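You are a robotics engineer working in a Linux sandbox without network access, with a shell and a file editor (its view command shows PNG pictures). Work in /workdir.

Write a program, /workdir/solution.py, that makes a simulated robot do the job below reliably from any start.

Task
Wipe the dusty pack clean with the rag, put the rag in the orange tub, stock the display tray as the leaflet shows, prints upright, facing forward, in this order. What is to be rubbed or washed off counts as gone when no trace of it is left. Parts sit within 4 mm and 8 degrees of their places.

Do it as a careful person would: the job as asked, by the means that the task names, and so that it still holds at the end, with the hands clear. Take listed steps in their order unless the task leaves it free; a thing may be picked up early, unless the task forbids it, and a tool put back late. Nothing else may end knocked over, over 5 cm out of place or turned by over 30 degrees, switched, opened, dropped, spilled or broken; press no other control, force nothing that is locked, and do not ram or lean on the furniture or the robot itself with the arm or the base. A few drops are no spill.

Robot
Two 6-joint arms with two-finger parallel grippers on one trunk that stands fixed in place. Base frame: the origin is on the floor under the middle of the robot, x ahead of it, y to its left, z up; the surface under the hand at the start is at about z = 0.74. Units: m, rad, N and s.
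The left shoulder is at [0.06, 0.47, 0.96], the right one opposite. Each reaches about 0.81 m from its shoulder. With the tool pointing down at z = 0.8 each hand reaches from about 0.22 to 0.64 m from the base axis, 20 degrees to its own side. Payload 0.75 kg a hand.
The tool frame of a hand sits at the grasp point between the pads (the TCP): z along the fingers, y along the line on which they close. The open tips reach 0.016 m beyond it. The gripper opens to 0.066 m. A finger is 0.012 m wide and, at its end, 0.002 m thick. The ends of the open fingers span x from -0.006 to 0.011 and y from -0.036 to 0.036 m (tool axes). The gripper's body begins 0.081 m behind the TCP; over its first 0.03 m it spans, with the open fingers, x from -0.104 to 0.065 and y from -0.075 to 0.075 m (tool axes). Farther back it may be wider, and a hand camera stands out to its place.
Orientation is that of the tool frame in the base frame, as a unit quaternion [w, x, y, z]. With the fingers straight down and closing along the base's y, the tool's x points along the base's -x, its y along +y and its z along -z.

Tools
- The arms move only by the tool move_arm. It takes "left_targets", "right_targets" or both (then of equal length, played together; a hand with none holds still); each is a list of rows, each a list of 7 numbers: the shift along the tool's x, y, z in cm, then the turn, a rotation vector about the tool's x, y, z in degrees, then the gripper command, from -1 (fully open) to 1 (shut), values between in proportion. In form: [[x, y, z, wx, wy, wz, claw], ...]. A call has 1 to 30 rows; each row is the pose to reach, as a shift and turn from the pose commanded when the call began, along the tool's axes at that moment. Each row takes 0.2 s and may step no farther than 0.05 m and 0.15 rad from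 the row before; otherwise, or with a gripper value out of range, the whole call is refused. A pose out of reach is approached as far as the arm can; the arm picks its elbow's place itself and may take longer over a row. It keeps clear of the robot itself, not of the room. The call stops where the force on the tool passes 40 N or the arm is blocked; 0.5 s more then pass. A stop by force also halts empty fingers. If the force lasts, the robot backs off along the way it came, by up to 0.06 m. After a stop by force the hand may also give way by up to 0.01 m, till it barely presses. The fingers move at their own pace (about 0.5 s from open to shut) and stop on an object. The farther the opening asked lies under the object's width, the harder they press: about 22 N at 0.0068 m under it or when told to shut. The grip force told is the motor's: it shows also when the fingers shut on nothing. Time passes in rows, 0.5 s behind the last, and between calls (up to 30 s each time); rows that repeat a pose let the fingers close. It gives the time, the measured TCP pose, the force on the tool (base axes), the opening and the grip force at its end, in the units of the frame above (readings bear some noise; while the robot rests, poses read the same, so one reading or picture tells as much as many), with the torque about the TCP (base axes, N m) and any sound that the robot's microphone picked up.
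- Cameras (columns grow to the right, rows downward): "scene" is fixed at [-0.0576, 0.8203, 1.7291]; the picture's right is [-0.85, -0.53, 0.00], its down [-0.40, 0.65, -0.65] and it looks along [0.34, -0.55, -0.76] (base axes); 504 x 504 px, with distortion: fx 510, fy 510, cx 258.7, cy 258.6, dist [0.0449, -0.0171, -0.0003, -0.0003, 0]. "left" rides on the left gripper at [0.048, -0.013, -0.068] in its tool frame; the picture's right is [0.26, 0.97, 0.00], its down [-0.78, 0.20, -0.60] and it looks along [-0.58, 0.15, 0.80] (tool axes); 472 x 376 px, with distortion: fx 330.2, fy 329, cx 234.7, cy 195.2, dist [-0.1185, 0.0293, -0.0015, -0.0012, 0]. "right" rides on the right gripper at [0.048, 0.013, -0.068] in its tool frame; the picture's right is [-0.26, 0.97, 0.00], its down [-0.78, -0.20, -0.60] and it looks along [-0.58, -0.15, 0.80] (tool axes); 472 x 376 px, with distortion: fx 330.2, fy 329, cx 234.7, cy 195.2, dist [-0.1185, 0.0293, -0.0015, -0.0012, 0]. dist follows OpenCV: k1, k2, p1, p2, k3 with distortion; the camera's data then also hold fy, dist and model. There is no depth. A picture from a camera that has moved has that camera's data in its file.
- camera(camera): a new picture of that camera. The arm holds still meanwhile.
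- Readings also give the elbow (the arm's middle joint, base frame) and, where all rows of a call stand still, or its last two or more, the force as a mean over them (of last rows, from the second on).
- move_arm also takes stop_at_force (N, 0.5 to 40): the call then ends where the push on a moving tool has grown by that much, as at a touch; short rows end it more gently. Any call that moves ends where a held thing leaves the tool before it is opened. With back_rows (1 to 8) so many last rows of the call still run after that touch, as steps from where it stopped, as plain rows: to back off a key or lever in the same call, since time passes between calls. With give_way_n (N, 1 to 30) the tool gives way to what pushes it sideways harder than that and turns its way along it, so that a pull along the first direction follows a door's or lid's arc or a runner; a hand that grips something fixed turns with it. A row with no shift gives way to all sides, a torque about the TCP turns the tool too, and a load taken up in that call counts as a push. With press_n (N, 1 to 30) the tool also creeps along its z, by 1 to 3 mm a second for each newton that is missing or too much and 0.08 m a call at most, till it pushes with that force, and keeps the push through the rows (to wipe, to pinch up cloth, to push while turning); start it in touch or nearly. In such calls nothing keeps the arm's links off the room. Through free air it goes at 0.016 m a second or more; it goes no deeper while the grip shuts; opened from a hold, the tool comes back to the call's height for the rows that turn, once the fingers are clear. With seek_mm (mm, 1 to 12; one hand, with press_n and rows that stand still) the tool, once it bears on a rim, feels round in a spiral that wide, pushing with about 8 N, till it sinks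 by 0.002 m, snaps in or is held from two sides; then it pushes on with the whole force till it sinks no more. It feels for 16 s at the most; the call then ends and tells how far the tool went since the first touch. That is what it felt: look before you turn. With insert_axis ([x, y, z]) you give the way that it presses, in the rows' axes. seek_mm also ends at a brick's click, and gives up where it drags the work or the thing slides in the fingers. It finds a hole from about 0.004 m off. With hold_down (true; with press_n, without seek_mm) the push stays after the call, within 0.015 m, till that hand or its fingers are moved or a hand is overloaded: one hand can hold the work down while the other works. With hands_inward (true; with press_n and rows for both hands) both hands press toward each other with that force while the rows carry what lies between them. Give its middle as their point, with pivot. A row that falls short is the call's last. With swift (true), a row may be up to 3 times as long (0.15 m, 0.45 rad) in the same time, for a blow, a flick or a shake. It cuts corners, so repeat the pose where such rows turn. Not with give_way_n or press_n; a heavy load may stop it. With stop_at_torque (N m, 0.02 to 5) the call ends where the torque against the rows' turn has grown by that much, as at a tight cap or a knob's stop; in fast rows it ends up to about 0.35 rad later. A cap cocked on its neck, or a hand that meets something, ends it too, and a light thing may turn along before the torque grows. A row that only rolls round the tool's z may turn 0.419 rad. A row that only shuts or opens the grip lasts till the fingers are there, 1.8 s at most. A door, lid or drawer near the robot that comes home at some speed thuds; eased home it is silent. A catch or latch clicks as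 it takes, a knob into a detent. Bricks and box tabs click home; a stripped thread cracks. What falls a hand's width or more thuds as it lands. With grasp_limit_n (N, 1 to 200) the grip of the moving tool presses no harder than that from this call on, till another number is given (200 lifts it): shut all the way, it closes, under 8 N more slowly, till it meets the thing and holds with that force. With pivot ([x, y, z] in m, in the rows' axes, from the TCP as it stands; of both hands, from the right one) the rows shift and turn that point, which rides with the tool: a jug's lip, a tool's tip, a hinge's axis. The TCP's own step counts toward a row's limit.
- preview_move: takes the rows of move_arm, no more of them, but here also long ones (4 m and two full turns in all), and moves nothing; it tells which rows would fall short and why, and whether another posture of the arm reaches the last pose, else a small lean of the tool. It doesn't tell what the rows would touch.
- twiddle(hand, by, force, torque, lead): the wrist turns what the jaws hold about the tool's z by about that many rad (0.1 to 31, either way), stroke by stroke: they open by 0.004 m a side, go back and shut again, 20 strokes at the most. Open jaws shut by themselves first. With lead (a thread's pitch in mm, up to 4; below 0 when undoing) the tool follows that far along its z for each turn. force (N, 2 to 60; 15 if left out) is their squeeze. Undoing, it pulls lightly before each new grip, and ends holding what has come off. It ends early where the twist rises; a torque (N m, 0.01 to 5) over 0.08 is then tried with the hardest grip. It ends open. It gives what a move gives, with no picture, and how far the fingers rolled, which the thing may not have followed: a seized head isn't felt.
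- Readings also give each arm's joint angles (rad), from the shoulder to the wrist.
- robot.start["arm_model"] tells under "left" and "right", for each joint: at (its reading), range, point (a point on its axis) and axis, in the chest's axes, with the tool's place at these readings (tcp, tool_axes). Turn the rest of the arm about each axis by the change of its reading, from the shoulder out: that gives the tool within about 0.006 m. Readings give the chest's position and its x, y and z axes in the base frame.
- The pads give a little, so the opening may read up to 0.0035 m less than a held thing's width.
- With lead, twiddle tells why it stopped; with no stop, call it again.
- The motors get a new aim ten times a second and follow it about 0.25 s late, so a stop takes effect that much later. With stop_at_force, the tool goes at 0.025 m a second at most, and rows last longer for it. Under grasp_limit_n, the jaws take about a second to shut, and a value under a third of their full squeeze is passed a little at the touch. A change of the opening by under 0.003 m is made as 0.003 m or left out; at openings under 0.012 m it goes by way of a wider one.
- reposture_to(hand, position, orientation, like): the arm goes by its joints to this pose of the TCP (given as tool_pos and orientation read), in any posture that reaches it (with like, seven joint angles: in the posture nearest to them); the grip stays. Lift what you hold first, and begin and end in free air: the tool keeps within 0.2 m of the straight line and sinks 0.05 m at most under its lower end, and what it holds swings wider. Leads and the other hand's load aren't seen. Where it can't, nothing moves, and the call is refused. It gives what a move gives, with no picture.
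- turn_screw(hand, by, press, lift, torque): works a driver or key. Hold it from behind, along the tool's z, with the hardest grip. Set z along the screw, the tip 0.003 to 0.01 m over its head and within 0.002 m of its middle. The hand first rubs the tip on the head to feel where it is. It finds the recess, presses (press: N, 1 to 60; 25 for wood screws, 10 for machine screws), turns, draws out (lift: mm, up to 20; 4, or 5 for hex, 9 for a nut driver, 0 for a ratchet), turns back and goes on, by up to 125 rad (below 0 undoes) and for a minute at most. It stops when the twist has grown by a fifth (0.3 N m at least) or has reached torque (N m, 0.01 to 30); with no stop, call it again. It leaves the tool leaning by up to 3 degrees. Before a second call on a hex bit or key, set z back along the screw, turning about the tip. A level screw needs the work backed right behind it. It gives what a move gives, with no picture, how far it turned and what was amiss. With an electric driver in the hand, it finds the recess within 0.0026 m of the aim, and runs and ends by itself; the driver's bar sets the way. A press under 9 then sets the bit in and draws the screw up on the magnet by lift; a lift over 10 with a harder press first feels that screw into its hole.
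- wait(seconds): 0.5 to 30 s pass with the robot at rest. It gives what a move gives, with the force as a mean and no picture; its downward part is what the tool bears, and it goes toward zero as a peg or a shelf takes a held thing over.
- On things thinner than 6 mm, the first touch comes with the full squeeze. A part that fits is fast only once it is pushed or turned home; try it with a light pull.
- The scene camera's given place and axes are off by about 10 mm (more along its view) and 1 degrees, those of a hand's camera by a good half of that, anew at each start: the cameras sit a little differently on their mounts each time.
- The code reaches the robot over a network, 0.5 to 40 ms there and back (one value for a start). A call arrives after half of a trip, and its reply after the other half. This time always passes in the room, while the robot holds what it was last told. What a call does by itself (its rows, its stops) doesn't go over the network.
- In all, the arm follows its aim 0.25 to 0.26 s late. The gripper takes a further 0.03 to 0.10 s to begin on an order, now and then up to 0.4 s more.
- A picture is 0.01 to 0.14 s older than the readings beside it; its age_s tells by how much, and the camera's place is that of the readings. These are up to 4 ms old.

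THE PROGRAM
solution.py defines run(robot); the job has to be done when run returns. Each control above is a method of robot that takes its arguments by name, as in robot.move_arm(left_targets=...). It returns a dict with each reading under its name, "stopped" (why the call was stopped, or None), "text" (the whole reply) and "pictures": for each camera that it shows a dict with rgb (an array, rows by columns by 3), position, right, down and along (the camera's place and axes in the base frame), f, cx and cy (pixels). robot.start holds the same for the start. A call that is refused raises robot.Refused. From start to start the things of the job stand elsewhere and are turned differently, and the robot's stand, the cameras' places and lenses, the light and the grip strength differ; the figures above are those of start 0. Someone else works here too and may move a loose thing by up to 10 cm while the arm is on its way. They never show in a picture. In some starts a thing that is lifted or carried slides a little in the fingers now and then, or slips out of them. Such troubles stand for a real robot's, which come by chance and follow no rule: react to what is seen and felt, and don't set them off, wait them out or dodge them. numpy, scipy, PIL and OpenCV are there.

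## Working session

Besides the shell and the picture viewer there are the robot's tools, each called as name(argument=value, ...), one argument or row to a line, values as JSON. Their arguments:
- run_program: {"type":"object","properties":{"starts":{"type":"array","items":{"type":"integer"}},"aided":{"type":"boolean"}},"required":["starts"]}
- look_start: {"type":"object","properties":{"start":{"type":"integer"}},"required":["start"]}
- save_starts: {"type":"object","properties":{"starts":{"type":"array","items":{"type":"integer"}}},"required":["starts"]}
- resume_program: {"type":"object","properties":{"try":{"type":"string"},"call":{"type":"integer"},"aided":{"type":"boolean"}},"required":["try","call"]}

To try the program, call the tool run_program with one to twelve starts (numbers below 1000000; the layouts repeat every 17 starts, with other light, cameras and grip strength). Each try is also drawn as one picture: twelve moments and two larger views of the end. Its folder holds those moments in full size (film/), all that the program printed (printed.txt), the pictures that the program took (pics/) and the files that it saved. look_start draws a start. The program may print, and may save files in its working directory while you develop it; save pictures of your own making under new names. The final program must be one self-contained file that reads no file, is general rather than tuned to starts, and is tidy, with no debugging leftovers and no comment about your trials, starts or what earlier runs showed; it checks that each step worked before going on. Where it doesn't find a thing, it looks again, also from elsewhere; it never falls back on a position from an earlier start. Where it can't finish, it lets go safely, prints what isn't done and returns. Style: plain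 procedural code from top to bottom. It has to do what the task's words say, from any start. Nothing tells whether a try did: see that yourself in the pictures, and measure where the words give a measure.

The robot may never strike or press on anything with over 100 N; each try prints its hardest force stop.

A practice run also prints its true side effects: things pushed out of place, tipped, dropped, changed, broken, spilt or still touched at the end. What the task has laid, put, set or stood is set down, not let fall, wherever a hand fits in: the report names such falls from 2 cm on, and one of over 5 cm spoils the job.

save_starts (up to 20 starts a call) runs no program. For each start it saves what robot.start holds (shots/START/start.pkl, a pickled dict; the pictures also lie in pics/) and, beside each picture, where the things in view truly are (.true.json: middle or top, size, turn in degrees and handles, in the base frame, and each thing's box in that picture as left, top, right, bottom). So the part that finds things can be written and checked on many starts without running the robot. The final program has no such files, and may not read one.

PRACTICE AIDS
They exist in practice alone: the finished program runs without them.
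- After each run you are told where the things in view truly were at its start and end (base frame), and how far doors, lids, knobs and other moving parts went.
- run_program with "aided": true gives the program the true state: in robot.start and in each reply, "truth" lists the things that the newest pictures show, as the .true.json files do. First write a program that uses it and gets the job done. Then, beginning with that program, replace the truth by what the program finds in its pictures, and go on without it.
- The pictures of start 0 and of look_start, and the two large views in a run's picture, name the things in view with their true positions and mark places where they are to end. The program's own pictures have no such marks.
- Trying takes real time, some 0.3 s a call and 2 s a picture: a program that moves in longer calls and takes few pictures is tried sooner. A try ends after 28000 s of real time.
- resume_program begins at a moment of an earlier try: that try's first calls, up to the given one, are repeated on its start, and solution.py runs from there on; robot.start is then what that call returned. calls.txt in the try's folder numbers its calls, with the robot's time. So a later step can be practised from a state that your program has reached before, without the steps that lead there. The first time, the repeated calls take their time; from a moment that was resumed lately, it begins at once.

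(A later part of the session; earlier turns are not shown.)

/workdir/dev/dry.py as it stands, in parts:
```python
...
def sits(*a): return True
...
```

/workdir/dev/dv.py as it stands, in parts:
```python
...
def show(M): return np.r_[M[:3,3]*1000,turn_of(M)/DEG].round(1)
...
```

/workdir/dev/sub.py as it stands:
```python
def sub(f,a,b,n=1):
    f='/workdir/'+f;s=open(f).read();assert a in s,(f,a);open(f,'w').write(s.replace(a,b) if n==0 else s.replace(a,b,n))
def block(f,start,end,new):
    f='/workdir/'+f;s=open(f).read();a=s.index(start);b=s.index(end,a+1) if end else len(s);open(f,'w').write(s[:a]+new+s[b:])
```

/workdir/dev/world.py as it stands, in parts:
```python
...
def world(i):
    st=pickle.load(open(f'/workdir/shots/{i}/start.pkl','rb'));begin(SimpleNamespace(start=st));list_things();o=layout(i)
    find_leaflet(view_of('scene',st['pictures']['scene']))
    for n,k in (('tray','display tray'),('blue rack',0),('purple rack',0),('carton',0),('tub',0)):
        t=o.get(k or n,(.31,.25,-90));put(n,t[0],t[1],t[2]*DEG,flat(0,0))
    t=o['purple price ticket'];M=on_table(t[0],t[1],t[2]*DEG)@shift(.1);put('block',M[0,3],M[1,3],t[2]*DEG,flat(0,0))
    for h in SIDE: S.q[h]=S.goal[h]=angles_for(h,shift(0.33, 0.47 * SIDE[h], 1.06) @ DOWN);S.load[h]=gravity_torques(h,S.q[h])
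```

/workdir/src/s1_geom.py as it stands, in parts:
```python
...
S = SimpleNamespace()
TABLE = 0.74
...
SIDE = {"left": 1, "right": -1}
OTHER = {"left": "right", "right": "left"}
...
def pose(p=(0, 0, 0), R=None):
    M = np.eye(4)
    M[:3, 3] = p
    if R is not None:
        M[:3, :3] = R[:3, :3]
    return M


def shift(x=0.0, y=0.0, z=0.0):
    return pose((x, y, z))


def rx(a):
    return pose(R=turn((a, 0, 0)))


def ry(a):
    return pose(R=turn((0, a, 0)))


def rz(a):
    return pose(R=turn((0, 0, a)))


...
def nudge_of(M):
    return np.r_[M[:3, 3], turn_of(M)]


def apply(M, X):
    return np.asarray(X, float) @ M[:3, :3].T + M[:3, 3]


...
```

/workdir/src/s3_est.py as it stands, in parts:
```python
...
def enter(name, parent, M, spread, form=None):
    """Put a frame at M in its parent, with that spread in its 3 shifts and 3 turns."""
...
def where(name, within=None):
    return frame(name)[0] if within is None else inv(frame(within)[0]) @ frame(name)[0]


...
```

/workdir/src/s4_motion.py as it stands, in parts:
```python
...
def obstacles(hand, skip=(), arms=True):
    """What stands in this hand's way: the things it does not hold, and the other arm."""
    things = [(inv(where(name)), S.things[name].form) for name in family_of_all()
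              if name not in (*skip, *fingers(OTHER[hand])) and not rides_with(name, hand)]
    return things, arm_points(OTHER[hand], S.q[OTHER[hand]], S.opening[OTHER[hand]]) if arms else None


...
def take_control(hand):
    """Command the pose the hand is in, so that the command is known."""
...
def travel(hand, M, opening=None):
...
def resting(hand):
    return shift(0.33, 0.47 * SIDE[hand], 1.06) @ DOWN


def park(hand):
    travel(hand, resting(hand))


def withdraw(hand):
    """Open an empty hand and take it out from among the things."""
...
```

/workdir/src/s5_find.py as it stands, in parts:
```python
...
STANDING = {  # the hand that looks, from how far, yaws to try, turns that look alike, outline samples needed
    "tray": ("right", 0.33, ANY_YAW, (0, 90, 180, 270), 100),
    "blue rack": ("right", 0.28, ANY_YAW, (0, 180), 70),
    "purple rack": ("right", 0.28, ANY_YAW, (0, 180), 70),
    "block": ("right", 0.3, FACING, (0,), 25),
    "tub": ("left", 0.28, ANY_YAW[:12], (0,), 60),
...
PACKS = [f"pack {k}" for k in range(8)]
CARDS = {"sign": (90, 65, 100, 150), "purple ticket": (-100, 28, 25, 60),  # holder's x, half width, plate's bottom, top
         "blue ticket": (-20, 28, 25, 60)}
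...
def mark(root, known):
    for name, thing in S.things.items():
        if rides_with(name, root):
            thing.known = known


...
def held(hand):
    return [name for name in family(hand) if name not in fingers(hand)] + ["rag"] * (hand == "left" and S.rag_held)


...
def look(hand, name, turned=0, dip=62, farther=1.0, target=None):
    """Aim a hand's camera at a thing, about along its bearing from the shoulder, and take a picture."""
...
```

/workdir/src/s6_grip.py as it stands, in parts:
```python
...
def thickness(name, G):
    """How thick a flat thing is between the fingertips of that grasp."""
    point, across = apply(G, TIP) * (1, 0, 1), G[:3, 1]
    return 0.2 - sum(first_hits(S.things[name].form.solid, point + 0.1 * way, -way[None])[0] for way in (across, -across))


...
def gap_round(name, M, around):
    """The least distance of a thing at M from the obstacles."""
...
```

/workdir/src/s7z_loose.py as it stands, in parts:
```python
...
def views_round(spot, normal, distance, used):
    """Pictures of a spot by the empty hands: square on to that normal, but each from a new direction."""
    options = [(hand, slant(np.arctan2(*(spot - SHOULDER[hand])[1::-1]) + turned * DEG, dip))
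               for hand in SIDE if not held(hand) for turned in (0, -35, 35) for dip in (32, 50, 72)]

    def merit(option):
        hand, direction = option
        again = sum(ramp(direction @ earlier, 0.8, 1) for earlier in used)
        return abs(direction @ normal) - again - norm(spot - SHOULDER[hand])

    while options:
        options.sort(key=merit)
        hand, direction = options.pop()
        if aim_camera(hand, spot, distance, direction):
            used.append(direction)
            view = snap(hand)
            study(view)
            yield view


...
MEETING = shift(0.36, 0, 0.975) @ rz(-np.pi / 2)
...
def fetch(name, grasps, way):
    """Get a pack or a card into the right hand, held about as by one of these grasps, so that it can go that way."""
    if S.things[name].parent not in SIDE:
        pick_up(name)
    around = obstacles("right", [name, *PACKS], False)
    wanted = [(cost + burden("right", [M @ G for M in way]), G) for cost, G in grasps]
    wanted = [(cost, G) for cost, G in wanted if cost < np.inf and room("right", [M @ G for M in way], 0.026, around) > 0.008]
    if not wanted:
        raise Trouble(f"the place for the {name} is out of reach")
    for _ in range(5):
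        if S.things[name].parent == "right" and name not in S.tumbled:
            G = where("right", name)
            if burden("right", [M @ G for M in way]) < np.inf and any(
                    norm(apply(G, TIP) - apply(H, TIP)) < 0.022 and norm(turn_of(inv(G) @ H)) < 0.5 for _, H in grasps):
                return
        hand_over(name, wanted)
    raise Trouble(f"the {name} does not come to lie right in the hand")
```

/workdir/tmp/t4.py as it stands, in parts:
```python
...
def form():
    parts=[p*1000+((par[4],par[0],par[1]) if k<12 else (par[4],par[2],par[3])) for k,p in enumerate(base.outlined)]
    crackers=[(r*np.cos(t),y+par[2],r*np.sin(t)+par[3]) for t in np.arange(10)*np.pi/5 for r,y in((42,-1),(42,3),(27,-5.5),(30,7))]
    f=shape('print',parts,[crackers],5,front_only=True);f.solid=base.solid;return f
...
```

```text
# offline dry run of the planner: python dev/dry.py "layouts" [v]
exec(open('/workdir/dev/load.py').read());exec(open('/workdir/dev/world.py').read())
VERB=len(sys.argv)>2
ROWS=[0];WORST=[];VIEWS={};MSG=[]
def note(tag,*a):
    if VERB or tag in('slide','rack turned'): MSG.append(' '.join(map(str,(tag,*a))))
def rests(name,parent,seat,spread,cams):
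    enter(name,parent,inv(where(parent))@seat,spread);n=sum(agreement(snap(c),[name])[0] for c in cams)
    if n<30: MSG.append(f'few samples {name} {n}')
    return True
def print(*a):
    if 'wiping' not in a[0]: MSG.append('!! '+' '.join(map(str,a)))
def take_control(hand):
    S.goal[hand],S.heading[hand],S.trim[hand]=S.q[hand].copy(),np.zeros(6),np.zeros(6);S.aim[hand]=chain(hand,S.q[hand])[0]
def send(hand,aims,grips=None,**o):
    ROWS[0]+=len(aims)+2.5;S.q[hand]=S.goal[hand].copy();S.load[hand]=gravity_torques(hand,S.q[hand]);S.aim[hand]=aims[-1]
    if grips:
        S.grip[hand]=grips[-1];S.opening[hand]=grips[-1] if grips[-1]>0 else ({20:.05,7:.018,24:.009}.get(o.get('grasp_limit_n'),.003) if o else S.opening[hand])
        for side in(-1,1): S.things[f"{hand} finger {side}"].pose=shift(y=side*S.opening[hand]/2)
_follow=follow
def follow(hand,path,opening=None):
    pts=hand_points(hand,S.opening[hand],False);pts=pts[pts[:,2]<-.03];ar=obstacles(hand)
    c=min(clearance(hand,q,pts,ar) for q in path[::2]+path[-1:])
    f=sys._getframe(1);names=[]
    while f and len(names)<3: names.append(f.f_code.co_name);f=f.f_back
    WORST.append((round(c*1000),hand[0],'<'.join(names[1:])));_follow(hand,path,opening)
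def snap(camera):
    if camera not in VIEWS: VIEWS[camera]=view_of(camera,S.robot.start['pictures'][camera])
    VIEWS[camera].covered[:]=0;return VIEWS[camera]
def agreement(view,names): return sum(len(outline(view,n)[0]) for n in names),1.0
def lock_on(view,name,mem,least,spans=None):
    n=agreement(view,mem)[0];return n if n>=least else 0
def refit(view,name,pivot,least=30): return lock_on(view,name,[name],least)
def study(view,skip=()): return [1]
def acquire(view,name,reach=0): mark(name,True);return 1
def relock(*a): return 0
def survey(start):
    S.home={n:where(n) for n in STANDING};S.floor=TABLE
    for h in SIDE: take_control(h)
def begin2(robot): pass
def sort_packs():
    look('left','carton');return {'purple':['pack 4','pack 1','pack 2','pack 7'],'blue':['pack 5','pack 6','pack 3','pack 0']}
def face_of(view,pack): return np.random.rand(5,5)*(0 if len(WORST)>0 and S.rag_held else 0)+(np.eye(5) if S.rag_held else 0)
def find_rag(hint=None): return np.array([*RAG,TABLE+.012]),0.3
def green_patch(view,height=0): return np.tile([*RAG,TABLE],(100,1)),True
def rag_in_tub(): look("left","tub",0,85);return True
_begin=begin
def sits(*a): return True
_travel=travel
def travel(hand,M,opening=None):
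    try: _travel(hand,M,opening)
    except Trouble:
        q=angles_for(hand,M)
        if q is None: MSG.append(f'   travel: goal out of reach {show(M)}')
        else:
            pts=hand_points(hand,S.opening[hand]);ar=obstacles(hand)
            MSG.append(f'   travel {S.goal[hand]} -> {q} '+str([round(clearance(hand,x,pts,ar)*1000) for x in [S.goal[hand]]+swing([S.goal[hand],q])]))
        raise
_attempt=attempt
def attempt(step,*a):
    try: return step(*a)
    except Trouble as t: MSG.append(f'!! {step.__name__} {a[:1]} {t}');raise
for i in eval(sys.argv[1]):
    t0=time.time();begin=_begin;VIEWS.clear();WORST.clear();MSG.clear();ROWS[0]=0
    world(i%17);begin=begin2;o=layout(i%17);RAG=o.get('rag',(.28,.11))[:2];S.reply={'right_force':0,'left_force':0}
    if i>=17:
        rng=np.random.default_rng(i)
        for _ in range(200):
            n=rng.choice(['tray','carton','tub','blue rack','purple rack','block']);a=rng.uniform(0,7);M=shift(*(rng.uniform(.04,.1)*np.array([np.cos(a),np.sin(a)])))@where(n)@rz(rng.uniform(-.2,.2))
            if gap_round(n,M,obstacles('left',family(n),False)[0])>.01: put(n,*M[:2,3],yaw_of(M),flat(0,0));MSG.append(f'moved {n} {M[:2,3]}');break
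    try: run(S.robot)
    except Exception as e:
        import traceback;MSG.append('CRASH '+repr(e)+str([(f.name,f.lineno) for f in traceback.extract_tb(e.__traceback__)][1:]))
    sys.stdout.write(f'== {i} sim {ROWS[0]*.2:.0f}s cpu {time.time()-t0:.0f} worst {sorted(set(WORST))[:3]}\n'+''.join('   '+m[:230]+'\n' for m in MSG));sys.stdout.flush()
#!/bin/bash
cd /workdir; export OMP_NUM_THREADS=1
python dev/dry.py "list($1)[::2]" $2 > tmp/d0.txt 2>&1 &
python dev/dry.py "list($1)[1::2]" $2 > tmp/d1.txt 2>&1; wait; cat tmp/d0.txt tmp/d1.txt
def wipe():
    """Rub a little deeper each time, until the pack has had several firm passes and its face changes no more."""
    if not S.rag_held:
        park("right")
        take_rag()
```

```bash
cd /workdir && python - <<'EOF'
exec(open('dev/sub.py').read())
f='src/s7z_loose.py'
sub(f,'''        hand, direction = options.pop()
''','''        hand, direction = options.pop()
        if not held(OTHER[hand]):
            park(OTHER[hand])
''')
sub(f,'obstacles("right", [name, *PACKS], False)','obstacles("right", PACKS if name in PACKS else [name], False)')
sub('src/s4_motion.py','''def park(hand):
    travel(hand, resting(hand))''','''def park(hand):
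    if abs(where(hand) - resting(hand)).max() > 0.05:
        travel(hand, resting(hand))''')
f='dev/dry.py'
sub(f,"({20:.05,7:.018,24:.009}.get(o.get('grasp_limit_n'),.003) if o","({20:.05,7:.018,24:.009,16:TH[0]}.get(o.get('grasp_limit_n'),.003) if o")
block(f,'def survey(start):','def begin2','''TH=[0];_force=force_for
def force_for(n,G): TH[0]=thickness(n,G);return _force(n,G)
def list_things2(): pass
_list=list_things
def calibrate(): pass
def survey():
    S.home={n:where(n) for n in STANDING};S.floor=TABLE
    for h in SIDE: take_control(h)
''')
sub(f,"look('left','carton');return {","look('left','carton');S.paint.update(dict.fromkeys(PACKS,[]));S.packs={")
sub(f,"def sits(*a): return True","def sits(n,*a): return S.things[n].parent is not None")
sub(f,"    try: return step(*a)\n","""    if DROP and step in(stock_pack,plug_card):
        n=S.packs[a[0]][a[1]] if step is stock_pack else a[0]
        for _ in range(3000):
            mid=S.things[n].form.middle;c=apply(where(n),mid)
            if n in CARDS: M=shift(*(c[:2]+RNG.normal(size=2)*.06),TABLE+.0015)@rz(RNG.uniform(0,7))@rx(RNG.choice([-1,1])*np.pi/2)@pose(-mid)
            else: M=where(n)@shift(RNG.normal()*.01,0,RNG.uniform(0,.05))@rz(np.pi*(RNG.random()<.2))@ry(RNG.choice([.3,2])*RNG.normal())
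            if gap_round(n,M,obstacles('left',[n],False)[0])>(.002 if n in CARDS else -.002): enter(n,None,M,np.zeros(6));MSG.append(f'drop {n} {show(inv(MEETING)@M)}');break
    try:
        step(*a)
        if DROP and step in(stock_pack,plug_card): MSG[-1]+=f' ok {HO}';HO.clear()
        return True
""")
sub(f,"MSG.append(f'!! {step.__name__} {a[:1]} {t}');raise","""
        MSG.append(f'!! {step.__name__} {a} {t} {HO}');HO.clear()
        if not DROP: raise
        enter(n,None,shift(2),np.zeros(6));mark(n,False);[withdraw(h) for h in SIDE];return True
DROP=os.environ.get('DROP');RNG=np.random.default_rng(1);HO=[];_ho=hand_over
def hand_over(n,w):
    _ho(n,w);HO.append(S.things[n].parent[0])
    if not DROP and norm(nudge_of(inv(MEETING)@where(n)))>.1: MSG.append(f'unusual meeting {n} {show(inv(MEETING)@where(n))}')""")
sub(f,"    world(i%17);begin=begin2;","    list_things=_list;world(i%17);list_things=list_things2;begin=begin2;")
sub(f,"if 'wiping' not in a[0]:","if 'wiping' not in a[0] and 'is done' not in a[0]:")
EOF
time ./dry.sh "range(17)" | cut -c1-200
```

```text
== 0 sim 905s cpu 20 worst [(-9, 'l', 'close_on<pick_pack'), (-8, 'l', 'pick_pack<stock_pack'), (1, 'l', 'close_on<pick_pack')]
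== 2 sim 891s cpu 20 worst [(-2, 'l', 'close_on<pick_pack'), (0, 'l', 'pick_pack<stock_pack'), (1, 'l', 'close_on<pick_pack')]
== 4 sim 959s cpu 21 worst [(-9, 'l', 'slide<put_back'), (-5, 'l', 'close_on<pick_pack'), (-5, 'l', 'slide<bring_within_reach')]
   slide carton 0.009 [-66.3 -50.9  54.1  -1.6 144.9  -5.1] [-30.9   6.8   0.    0.    0.   21. ]
   slide carton 0.009 [-66.3 -50.9  54.1  -1.6 144.9  -5.1] [ 26.4 -17.4   0.    0.    0.  -21. ]
== 6 sim 894s cpu 20 worst [(1, 'l', 'close_on<pick_pack'), (4, 'l', 'pick_pack<stock_pack'), (5, 'l', 'close_on<pick_pack')]
== 8 sim 926s cpu 21 worst [(-8, 'l', 'slide<bring_within_reach'), (-5, 'l', 'close_on<pick_pack'), (-2, 'l', 'close_on<pick_pack')]
   slide carton 0.009 [-66.3 -50.9  54.1  -1.6 144.9  -5.1] [ -0.7 -10.    0.    0.    0.    9. ]
== 10 sim 890s cpu 20 worst [(-9, 'l', 'close_on<pick_pack'), (-8, 'l', 'pick_pack<stock_pack'), (-4, 'l', 'close_on<pick_pack')]
== 12 sim 900s cpu 20 worst [(1, 'l', 'close_on<pick_pack'), (3, 'l', 'pick_pack<stock_pack'), (4, 'l', 'close_on<pick_pack')]
== 14 sim 887s cpu 20 worst [(1, 'l', 'close_on<pick_pack'), (3, 'l', 'pick_pack<stock_pack'), (5, 'l', 'close_on<pick_pack')]
== 16 sim 1034s cpu 22 worst [(-8, 'l', 'slide<bring_within_reach'), (-8, 'l', 'slide<put_back'), (-8, 'r', 'slide<put_back')]
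   slide tray 0.009 [ 115.6    3.5   49.6  120.4 -120.4  -13.7] [ -0. -30.   0.   0.   0. -27.]
   slide carton 0.009 [-66.3 -50.9  54.1  -1.6 144.9  -5.1] [-0.  0.  0.  0.  0. 24.]
   slide carton 0.009 [-66.3 -50.9  54.1  -1.6 144.9  -5.1] [ -0.   0.   0.   0.   0. -24.]
   slide tray 0.009 [   0.8 -101.7   49.9 -165.7   -2.5   21.8] [-13.6  26.7   0.    0.    0.   27. ]
== 1 sim 913s cpu 20 worst [(-3, 'l', 'close_on<pick_pack'), (-2, 'l', 'close_on<pick_pack'), (-1, 'l', 'pick_pack<stock_pack')]
== 3 sim 915s cpu 20 worst [(-6, 'l', 'close_on<pick_pack'), (-1, 'l', 'pick_pack<stock_pack'), (1, 'l', 'close_on<pick_pack')]
== 5 sim 1032s cpu 23 worst [(-9, 'l', 'slide<bring_within_reach'), (-9, 'l', 'slide<put_back'), (-9, 'r', 'slide<put_back')]
   slide tray 0.009 [ 115.6  -66.5   49.6  120.4 -120.4  -13.7] [ -4.2 -29.7   0.    0.    0.  -36. ]
   slide carton 0.009 [-66.3 -50.9  54.1  -1.6 144.9  -5.1] [ 0. 10.  0.  0.  0. 27.]
   slide carton 0.009 [-66.3 -50.9  54.1  -1.6 144.9  -5.1] [ -4.5  -8.9   0.    0.    0.  -27. ]
   slide tray 0.009 [   0.8 -101.7   49.9 -165.7   -2.5   21.8] [-14.1  26.5   0.    0.    0.   36. ]
== 7 sim 1001s cpu 22 worst [(-9, 'l', 'slide<bring_within_reach'), (-9, 'l', 'slide<put_back'), (-4, 'l', 'close_on<pick_pack')]
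   slide carton 0.009 [-66.3 -50.9  54.1  -1.6 144.9  -5.1] [-2.1 19.9  0.   0.   0.  42. ]
   slide carton 0.009 [-66.3 -50.9  54.1  -1.6 144.9  -5.1] [-11.8 -16.2   0.    0.    0.  -42. ]
== 9 sim 1009s cpu 21 worst [(-5, 'l', 'close_on<pick_pack'), (1, 'l', 'close_on<pick_pack'), (2, 'l', 'pick_pack<stock_pack')]
== 11 sim 1070s cpu 23 worst [(-9, 'l', 'slide<bring_within_reach'), (-9, 'r', 'slide<put_back'), (-8, 'l', 'slide<put_back')]
   slide tray 0.009 [ 115.6  -66.5   49.6  120.4 -120.4  -13.7] [-20. -50.   0.   0.   0. -33.]
   rack turned [-74.5 -23.4   0.    0.    0.    0. ]
   slide carton 0.009 [-66.3 -50.9  54.1  -1.6 144.9  -5.1] [20.8  8.2  0.   0.   0.  24. ]
   slide carton 0.009 [-66.3 -50.9  54.1  -1.6 144.9  -5.1] [-22.3   0.9   0.    0.    0.  -24. ]
   slide tray 0.009 [   5.  -101.5   49.2 -161.7   -4.9   43.3] [-10.5  52.8   0.    0.    0.   33. ]
== 13 sim 943s cpu 22 worst [(-7, 'l', 'slide<bring_within_reach'), (-2, 'l', 'close_on<pick_pack'), (0, 'l', 'pick_pack<stock_pack')]
   slide carton 0.009 [-66.3 -50.9  54.1  -1.6 144.9  -5.1] [ -9.5 -10.5   0.    0.    0.   12. ]
== 15 sim 1041s cpu 23 worst [(-9, 'l', 'slide<put_back'), (-7, 'l', 'close_on<pick_pack'), (-5, 'l', 'slide<bring_within_reach')]
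   slide tray 0.009 [  -3.5 -101.6   49.6 -167.    -0.    -0. ] [-19.6 -20.3   0.    0.    0.  -18. ]
   slide carton 0.009 [-66.3 -50.9  54.1  -1.6 144.9  -5.1] [-30.5  29.5   0.    0.    0.   39. ]
   slide carton 0.009 [-66.3 -50.9  54.1  -1.6 144.9  -5.1] [  5.2 -42.1   0.    0.    0.  -39. ]
real	3m5.939s
user	5m57.985s
sys	0m0.347s
```

```bash
cd /workdir && wc -l src/*.py && ls dev tmp | head -100
```

```text
   187 src/s1_geom.py
   159 src/s2_shapes.py
   420 src/s3_est.py
   287 src/s4_motion.py
   233 src/s5_find.py
   296 src/s6_grip.py
   151 src/s7_wipe.py
   345 src/s7z_loose.py
   247 src/s8_stock.py
    98 src/s9_run.py
  2423 total
dev:
base.py
bundle.py
dry.py
dv.py
e1.py
e2.py
e3.py
expl.py
fit0.py
full.py
hook.py
layouts.py
load.py
sub.py
world.py
x1.py

tmp:
b.png
c.png
ck_r1.pkl
ck_s1.pkl
col.py
d0.txt
d1.txt
e4.py
e5.py
e6.py
e7.py
e8.py
e9.py
f1.py
fallen.py
kin.py
loc.py
loct.py
ls.py
m0.png
m1.png
mv.py
notes.txt
ov.py
packpar.pkl
pre.py
rackposes.pkl
raw.py
s0.png
sh.py
sh2.py
src_ctx6
t1.py
t10.py
t11.py
t12.py
t13.py
t14.py
t15.py
t2.py
t3.py
t4.py
t5.py
t6.py
t7.py
t8.py
t9.py
trayposes.pkl
u1.py
u2.py
u3.py
u4.py
u5.py
u6.py
u7.py
u8.py
u9.py
v1.py
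v2.py
v3.py
v4.py
v5.py
v6.py
v7.py
v8.py
v9.py
w1.py
w2.py
w3.py
w4.py
x1.py
x2.py
x3.py
x4.py
x5.py
x6.py
```

```bash
cd /workdir && cat src/s1_geom.py src/s2_shapes.py
```

```text
"""Wipe the dusty pack, put the rag in the tub and stock the display tray.

The left arm wipes and takes the packs out of their carton. The right arm sets the
racks, takes each pack over in mid-air, and plugs in the sign and the tickets.
One Kalman filter holds the errors of both arms and of the cameras together with the
poses of all things; every picture corrects it by the outlines and prints it shows.
What slips or is moved is sought again, picked up and passed between the hands until
the right hand holds it as its place needs.

A thing's own frame has x to its right, y to its back and z up. Units: m, rad, N, s.
"""
from types import SimpleNamespace

import cv2
import numpy as np
from numpy.linalg import inv, norm
from scipy.spatial import ConvexHull
from scipy.spatial.distance import cdist
from scipy.spatial.transform import Rotation

S = SimpleNamespace()
TABLE = 0.74
DEG = np.pi / 180
SIDE = {"left": 1, "right": -1}
OTHER = {"left": "right", "right": "left"}


class Trouble(Exception):
    """A step did not work."""


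class Moved(Trouble):
    """A thing is no longer where it was seen."""


class Lost(Trouble):
    """A thing that no hand holds is not where it should be."""


class Dropped(Trouble):
    """What a hand held has left it."""


# ---------------------------------------------------------------- geometry

def turn(w):
    return cv2.Rodrigues(np.array(w, float))[0]


def turn_of(R):
    return cv2.Rodrigues(np.ascontiguousarray(R[:3, :3]))[0].ravel()


def pose(p=(0, 0, 0), R=None):
    M = np.eye(4)
    M[:3, 3] = p
    if R is not None:
        M[:3, :3] = R[:3, :3]
    return M


def shift(x=0.0, y=0.0, z=0.0):
    return pose((x, y, z))


def rx(a):
    return pose(R=turn((a, 0, 0)))


def ry(a):
    return pose(R=turn((0, a, 0)))


def rz(a):
    return pose(R=turn((0, 0, a)))


def nudge(d):
    return pose(d[:3], turn(d[3:]))


def nudge_of(M):
    return np.r_[M[:3, 3], turn_of(M)]


def apply(M, X):
    return np.asarray(X, float) @ M[:3, :3].T + M[:3, 3]


def adjoint(M):
    R, (x, y, z) = M[:3, :3], M[:3, 3]
    A = np.zeros((6, 6))
    A[:3, :3] = A[3:, 3:] = R
    A[:3, 3:] = np.array([[0, -z, y], [z, 0, -x], [-y, x, 0]]) @ R
    return A


def wrap(a):
    return (a + np.pi) % (2 * np.pi) - np.pi


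def unit(v):
    return v / (norm(v, axis=-1, keepdims=True) + 1e-12)


def ramp(v, low, high):
    return np.clip((v - low) / (high - low), 0, 1).astype(np.float32)


def on_table(x, y, yaw):
    return shift(x, y, TABLE) @ rz(yaw)


def yaw_of(M):
    return np.arctan2(M[1, 0], M[0, 0])


def between(A, B, share):
    """The pose that share of the way from A to B."""
    return A @ nudge(share * nudge_of(inv(A) @ B))


def from_quaternion(q):
    v = np.array(q[1:], float)
    return turn(unit(v) * 2 * np.arctan2(norm(v), q[0]))


def to_quaternion(M):
    R = M[:3, :3]
    skew = np.array([R[2, 1] - R[1, 2], R[0, 2] - R[2, 0], R[1, 0] - R[0, 1]])
    K = np.block([[np.trace(R), skew], [skew[:, None], R + R.T - np.trace(R) * np.eye(3)]])
    return np.linalg.eigh(K)[1][:, -1].tolist()


# ---------------------------------------------------------------- the arms' kinematics

SHOULDER = {hand: np.array([0.06, 0.47 * side, 0.96]) for hand, side in SIDE.items()}
UPPER_ARM, FOREARM, HAND = np.array([0.0595, 0, 0.3]), 0.3, 0.1998
LOWEST = np.array([-3.05, -1.81, 0.035, -3.05, -1.83, -3.05])
HIGHEST = np.array([3.05, 1.22, 3.1, 3.05, 2.19, 3.05])
DOWN = np.diag([-1.0, 1, -1, 1])


def chain(hand, q):
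    """The tool's pose, and a point on each joint's axis with its direction."""
    links = {2: UPPER_ARM, 4: np.array([0, 0, FOREARM])}
    p, R, points, axes = SHOULDER[hand], np.eye(3), [], []
    for k in range(6):
        if k in links:
            p = p + R @ links[k]
        axis = np.array((0, 0, -SIDE[hand]) if k in (0, 3, 5) else (0, 1, 0), float)
        points.append(p)
        axes.append(R @ axis)
        R = R @ turn(axis * q[k])
    return pose(p + HAND * R[:, 2], R), np.array(points), np.array(axes)


def solve(hand, M, near=None):
    """Joint angles for a tool pose, elbow up; None where the wrist is too far."""
    w = M[:3, 3] - HAND * M[:3, 2] - SHOULDER[hand]
    upper, kink = norm(UPPER_ARM), np.arctan2(UPPER_ARM[0], UPPER_ARM[2])
    c = (w @ w - upper ** 2 - FOREARM ** 2) / (2 * upper * FOREARM)
    if abs(c) > 1:
        return None
    bend, heading, s = np.arccos(c), np.arctan2(w[1], w[0]), -SIDE[hand]
    lift = (np.arctan2(np.hypot(w[0], w[1]), w[2]) - kink
            - np.arctan2(FOREARM * np.sin(bend), upper + FOREARM * c))
    W = (turn((0, 0, heading)) @ turn((0, lift + bend + kink, 0))).T @ M[:3, :3]
    q = np.array([s * heading, lift, bend + kink, s * np.arctan2(W[1, 2], W[0, 2]),
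                  np.arccos(np.clip(W[2, 2], -1, 1)), s * np.arctan2(W[2, 1], -W[2, 0])])
    flipped = np.r_[q[:3], wrap(q[3] + np.pi), -q[4], wrap(q[5] + np.pi)]
    if near is not None and abs(flipped - near).sum() < abs(q - near).sum():
        return flipped
    return q


def gravity_torques(hand, q):
    """What the weight of the links puts on each joint, N m."""
    M, points, axes = chain(hand, q)
    masses = ((0.8, (points[1] + points[2]) / 2, 2), (0.9, (points[2] + points[4]) / 2, 3),
              (0.75, apply(M, (-0.01, 0, -0.125)), 6))
    torques = np.zeros(6)
    for mass, centre, joints in masses:
        d = centre - points[:joints]
        torques[:joints] -= 9.81 * mass * (d[:, 1] * axes[:joints, 0] - d[:, 0] * axes[:joints, 1])
    return torques


# ---------------------------------------------------------------- shapes, as convex parts in mm

def box(x0, x1, y0, y1, z0, z1):
    return [(x, y, z) for x in (x0, x1) for y in (y0, y1) for z in (z0, z1)]


def rounded(a, b, r, z):
    return [(sx * (a - r + r * np.cos(t)), sy * (b - r + r * np.sin(t)), z)
            for sx in (-1, 1) for sy in (-1, 1) for t in np.linspace(0, np.pi / 2, 4)]


def planes_of(parts):
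    planes = [np.unique(ConvexHull(part).equations.round(7), axis=0) for part in parts]
    most = max(len(p) for p in planes)
    return np.array([np.vstack([p] + [p[:1]] * (most - len(p))) for p in planes])


def shape(colour, outlined, plain=(), step=4.0, **traits):
    """A shape whose outlined parts have that colour; plain parts only hide and block.

    A search looks for the sought parts: strict is what a gap in their colour costs, apart what
    that colour round them costs. The arms keep clear of the solid parts; the hiding parts hide other things.
    What is printed does not show edge on."""
    traits = {"sought": outlined, "strict": 1.0, "apart": 1.0, "printed": False, "slack": 0.0005,
              "solid": [*outlined, *plain], "hiding": [*outlined, *plain], **traits}
    outlined, plain, sought, solid, hiding = (
        [np.array(part, float) / 1000 for part in parts]
        for parts in (outlined, plain, traits.pop("sought"), traits.pop("solid"), traits.pop("hiding")))
    points, along, face1, face2 = edge_samples(outlined, step / 1000)
    corners = np.vstack(solid)
    middle = (corners.min(0) + corners.max(0)) / 2
    return SimpleNamespace(colour=colour, outlined=outlined, planes=planes_of(outlined + plain), sought=sought,
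                           points=points, along=along, face1=face1, face2=face2, solid=planes_of(solid),
                           hiding=planes_of(hiding), middle=middle, radius=norm(corners - middle, axis=1).max(),
                           skin=np.vstack([corners, edge_samples(solid, 0.015)[0]]), **traits)


def edge_samples(parts, step):
    """Points along the parts' edges, with each edge's direction and the normals of its two faces."""
    samples = []
    for corners in parts:
        hull = ConvexHull(corners)
        for face, (triangle, neighbours) in enumerate(zip(hull.simplices, hull.neighbors)):
            for k, other in enumerate(neighbours):
                n1, n2 = hull.equations[face, :3], hull.equations[other, :3]
                a, b = corners[triangle[k - 1]], corners[triangle[k - 2]]
                count = round(norm(b - a) / step)
                if other > face and n1 @ n2 < 0.9999:
                    samples += [(a + (b - a) * (i + 0.5) / count, unit(b - a), n1, n2) for i in range(count)]
    return np.reshape(samples, (-1, 4, 3)).transpose(1, 0, 2)


def finger_parts(side):
    def section(z):
        t = (16 - z) / 46
        return [(x, side * y, z) for x in (-1.5 - 16 * t, 8.6 + 9.3 * t) for y in (4.3 * t, 1.6 + 20 * t)]
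    return [section(16) + section(-24)], [section(-24) + section(-62)]


def rack_parts(x=0):
    parts = [box(x - 48, x + 48, -86, 85.5, 0, 2), box(x - 48, x - 46.5, -79, 79, 0, 33),
             box(x + 46.5, x + 48, -79, 79, 0, 33)]
    profile = ((-4.5, 0), (6.6, 0), (-4.5, 10), (5.4, 47), (19.2, 47), (10.2, 54.3), (16.8, 54.3))
    for fin in range(5):
        parts.append([(x + dx, 36 * fin - 81.4 + y, z) for dx in (-44.3, 44.3) for y, z in profile])
    return parts


SOCKETS = {"purple ticket": (-52, -112.3), "blue ticket": (52, -112.3), "sign": (0, 112.3)}


def walls(a, b, thick, height):
    return [box(*sorted((s * a, s * (a - thick))), -b, b, 0, height) for s in (-1, 1)] + [
        box(-a, a, *sorted((s * b, s * (b - thick))), 0, height) for s in (-1, 1)]


def tray_shape():
    rim = sum((rounded(121.5 - inset, 107.5 - inset, 12.6 - inset, z)
               for inset, z in ((0.6, 47.8), (0, 49.8), (0.3, 52.9), (3.7, 55))), [])
    sockets = [box(x - 12, x + 12, y - 4.3, y + 4.3, 31.2, 54.4) for x, y in SOCKETS.values()]
    body = rounded(103, 87.8, 4, 0) + rounded(113, 97.8, 7, 48)
    return shape("grey", [rim] + sockets, [body], apart=3, solid=walls(121.5, 107.5, 11, 55) + sockets,
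                 hiding=walls(121.5, 107.5, 10, 55))


def tub_shape():
    body = rounded(73, 73, 14, 0) + rounded(77.5, 77.5, 17.7, 5) + rounded(79.2, 79.2, 17.7, 37)
    return shape("orange", [body], solid=walls(79, 79, 3, 37))


def pack_shape():
    """A pillow pack, known by the stripes on its two crinkled seals and the band across its front."""
    stripes = (  # y and z of each stripe's middle, and the slopes of its y along x and z
        (-0.8, 58.3, -0.22, -0.17), (-0.7, 59.8, 0.14, -0.05), (0.3, 60.0, 0.06, 0.14),
        (2.0, 58.7, 0.01, 0.11), (1.1, 58.9, -0.1, 0.06), (-0.3, 58.6, -0.05, -0.13),
        (-1.3, -58.1, -0.03, 0.18), (-0.9, -58.7, -0.06, 0.02), (-0.5, -58.4, 0.09, -0.02),
        (-0.7, -58.7, -0.07, 0.01), (0.3, -59.2, -0.01, 0.05), (-0.6, -59.2, -0.1, -0.06))
    corners = [(dx - 0.564 * dz, dy, dz) for dx in (-3.9, 3.9) for dy in (-0.3, 0.3) for dz in (-3.9, 3.9)]
    prints = [[(13.78 * (k % 6) - 31.9 + dx, y + dy + along * dx + up * dz, z + dz) for dx, dy, dz in corners]
              for k, (y, z, along, up) in enumerate(stripes)]
    band = ((-43.2, -1.6), (-30, -7.7), (-15, -7.3), (15, -7.1), (30, -7.8), (43.2, -1.1))
    for ends in zip(band, band[1:]):
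        prints.append([(x, y + dy, z + 0.121 * x) for x, y in ends for dy in (-0.8, -0.3) for z in (-17.0, 8.9)])
    crackers = [(r * np.cos(t), y, r * np.sin(t)) for t in np.arange(10) * np.pi / 5
                for r, y in ((42, -1), (42, 3), (27, -5.5), (30, 7))]
    pillow = box(-43, 43, -1, 1, -62, 62) + box(-28, 28, -9, 9, -38, 38)
    return shape("print", prints, [crackers], 5, sought=prints[:6], strict=0.3,
                 printed=True, slack=0.0006, solid=[pillow],
                 hiding=[*prints[12:], crackers, box(-43, 43, -1, 1, 54.5, 63)])


def card_shape(colour, half_width, bottom, top):
    """A sign or a ticket: a plate on a flat stem."""
    return shape(colour, [box(-half_width, half_width, -1.5, 1.5, bottom, top), box(-9, 9, -1.5, 1.5, 0, bottom)],
                 step=3, strict=0.3, slack=0.0008)


def label_shape():
    """A ticket known by its white label, for where its outline is lost against the racks."""
    plate = [box(-28, 28, -1.4, 1.5, 25, 60), box(-9, 9, -1.4, 1.5, 0, 25)]
    return shape("label", [box(-23.3, 23.3, -1.6, -1.5, 28.5, 55)], plate, 2, printed=True)


def leaflet_shape():
    sheet = [(x, y + dy, z) for x in (-210, 210) for dy in (0, 2) for y, z in ((0, 0), (134, 265))]
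    return shape("white", [sheet], step=12, strict=0.4, solid=[sheet + box(-210, 210, 130, 134, 0, 2)])


def stand_shape():
    """The robot's own stand and the feet of its arms, in the base frame."""
    feet = [[(60 + 78 * np.cos(t), y + 78 * np.sin(t), z) for t in np.arange(8) * np.pi / 4 for z in (835, 990)]
            for y in (-470, 470)]
    return shape(None, [], [box(-200, 172, -620, 620, 600, 835)] + feet)


# ---------------------------------------------------------------- paint: colour, side (-1 front), points, weight

def dabs(colour, side, x, z, depth, weight=1.0):
    return colour, side, np.c_[x, np.full(len(x), side * depth), z] / 1000, weight


def pack_paint(ink):
    across = np.arange(-33, 34, 13.2)
    x, z = grid(np.arange(-32, 33, 16), (-33, -24, -8, 4, 16, 32)).T
    disc = np.hypot(x, z) < 38
    bare = disc & (abs(z + 4) > 15)
    return [*(dabs(ink, side, *grid(across + 2.5, (-58.8, 59.2)).T, 0, 2) for side in (-1, 1)),
            dabs(ink, -1, *grid(across, (-11, 3)).T, 7),
            dabs("pale", -1, x[bare], z[bare], 6, 0.7), dabs("pale", 1, x[disc], z[disc], 7, 0.6)]


def card_paint(ink, label, half_width, bottom, top):
    x, z = grid(np.r_[np.linspace(2.5 - half_width, half_width - 2.5, 6), -6, 6],
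                np.r_[np.linspace(3, bottom - 6, 4), np.linspace(bottom + 2, top - 2.5, 5)]).T
    card = (z > bottom) | (abs(x) < 9)
    inner = (abs(x) < half_width - 5) & (z > bottom + 4) & (z < top - 5)
    return [dabs(ink, -1, x[card & ~inner], z[card & ~inner], 1.5), dabs(label, -1, x[inner], z[inner], 1.5),
            dabs(ink, 1, x[card], z[card], 1.5)]
```

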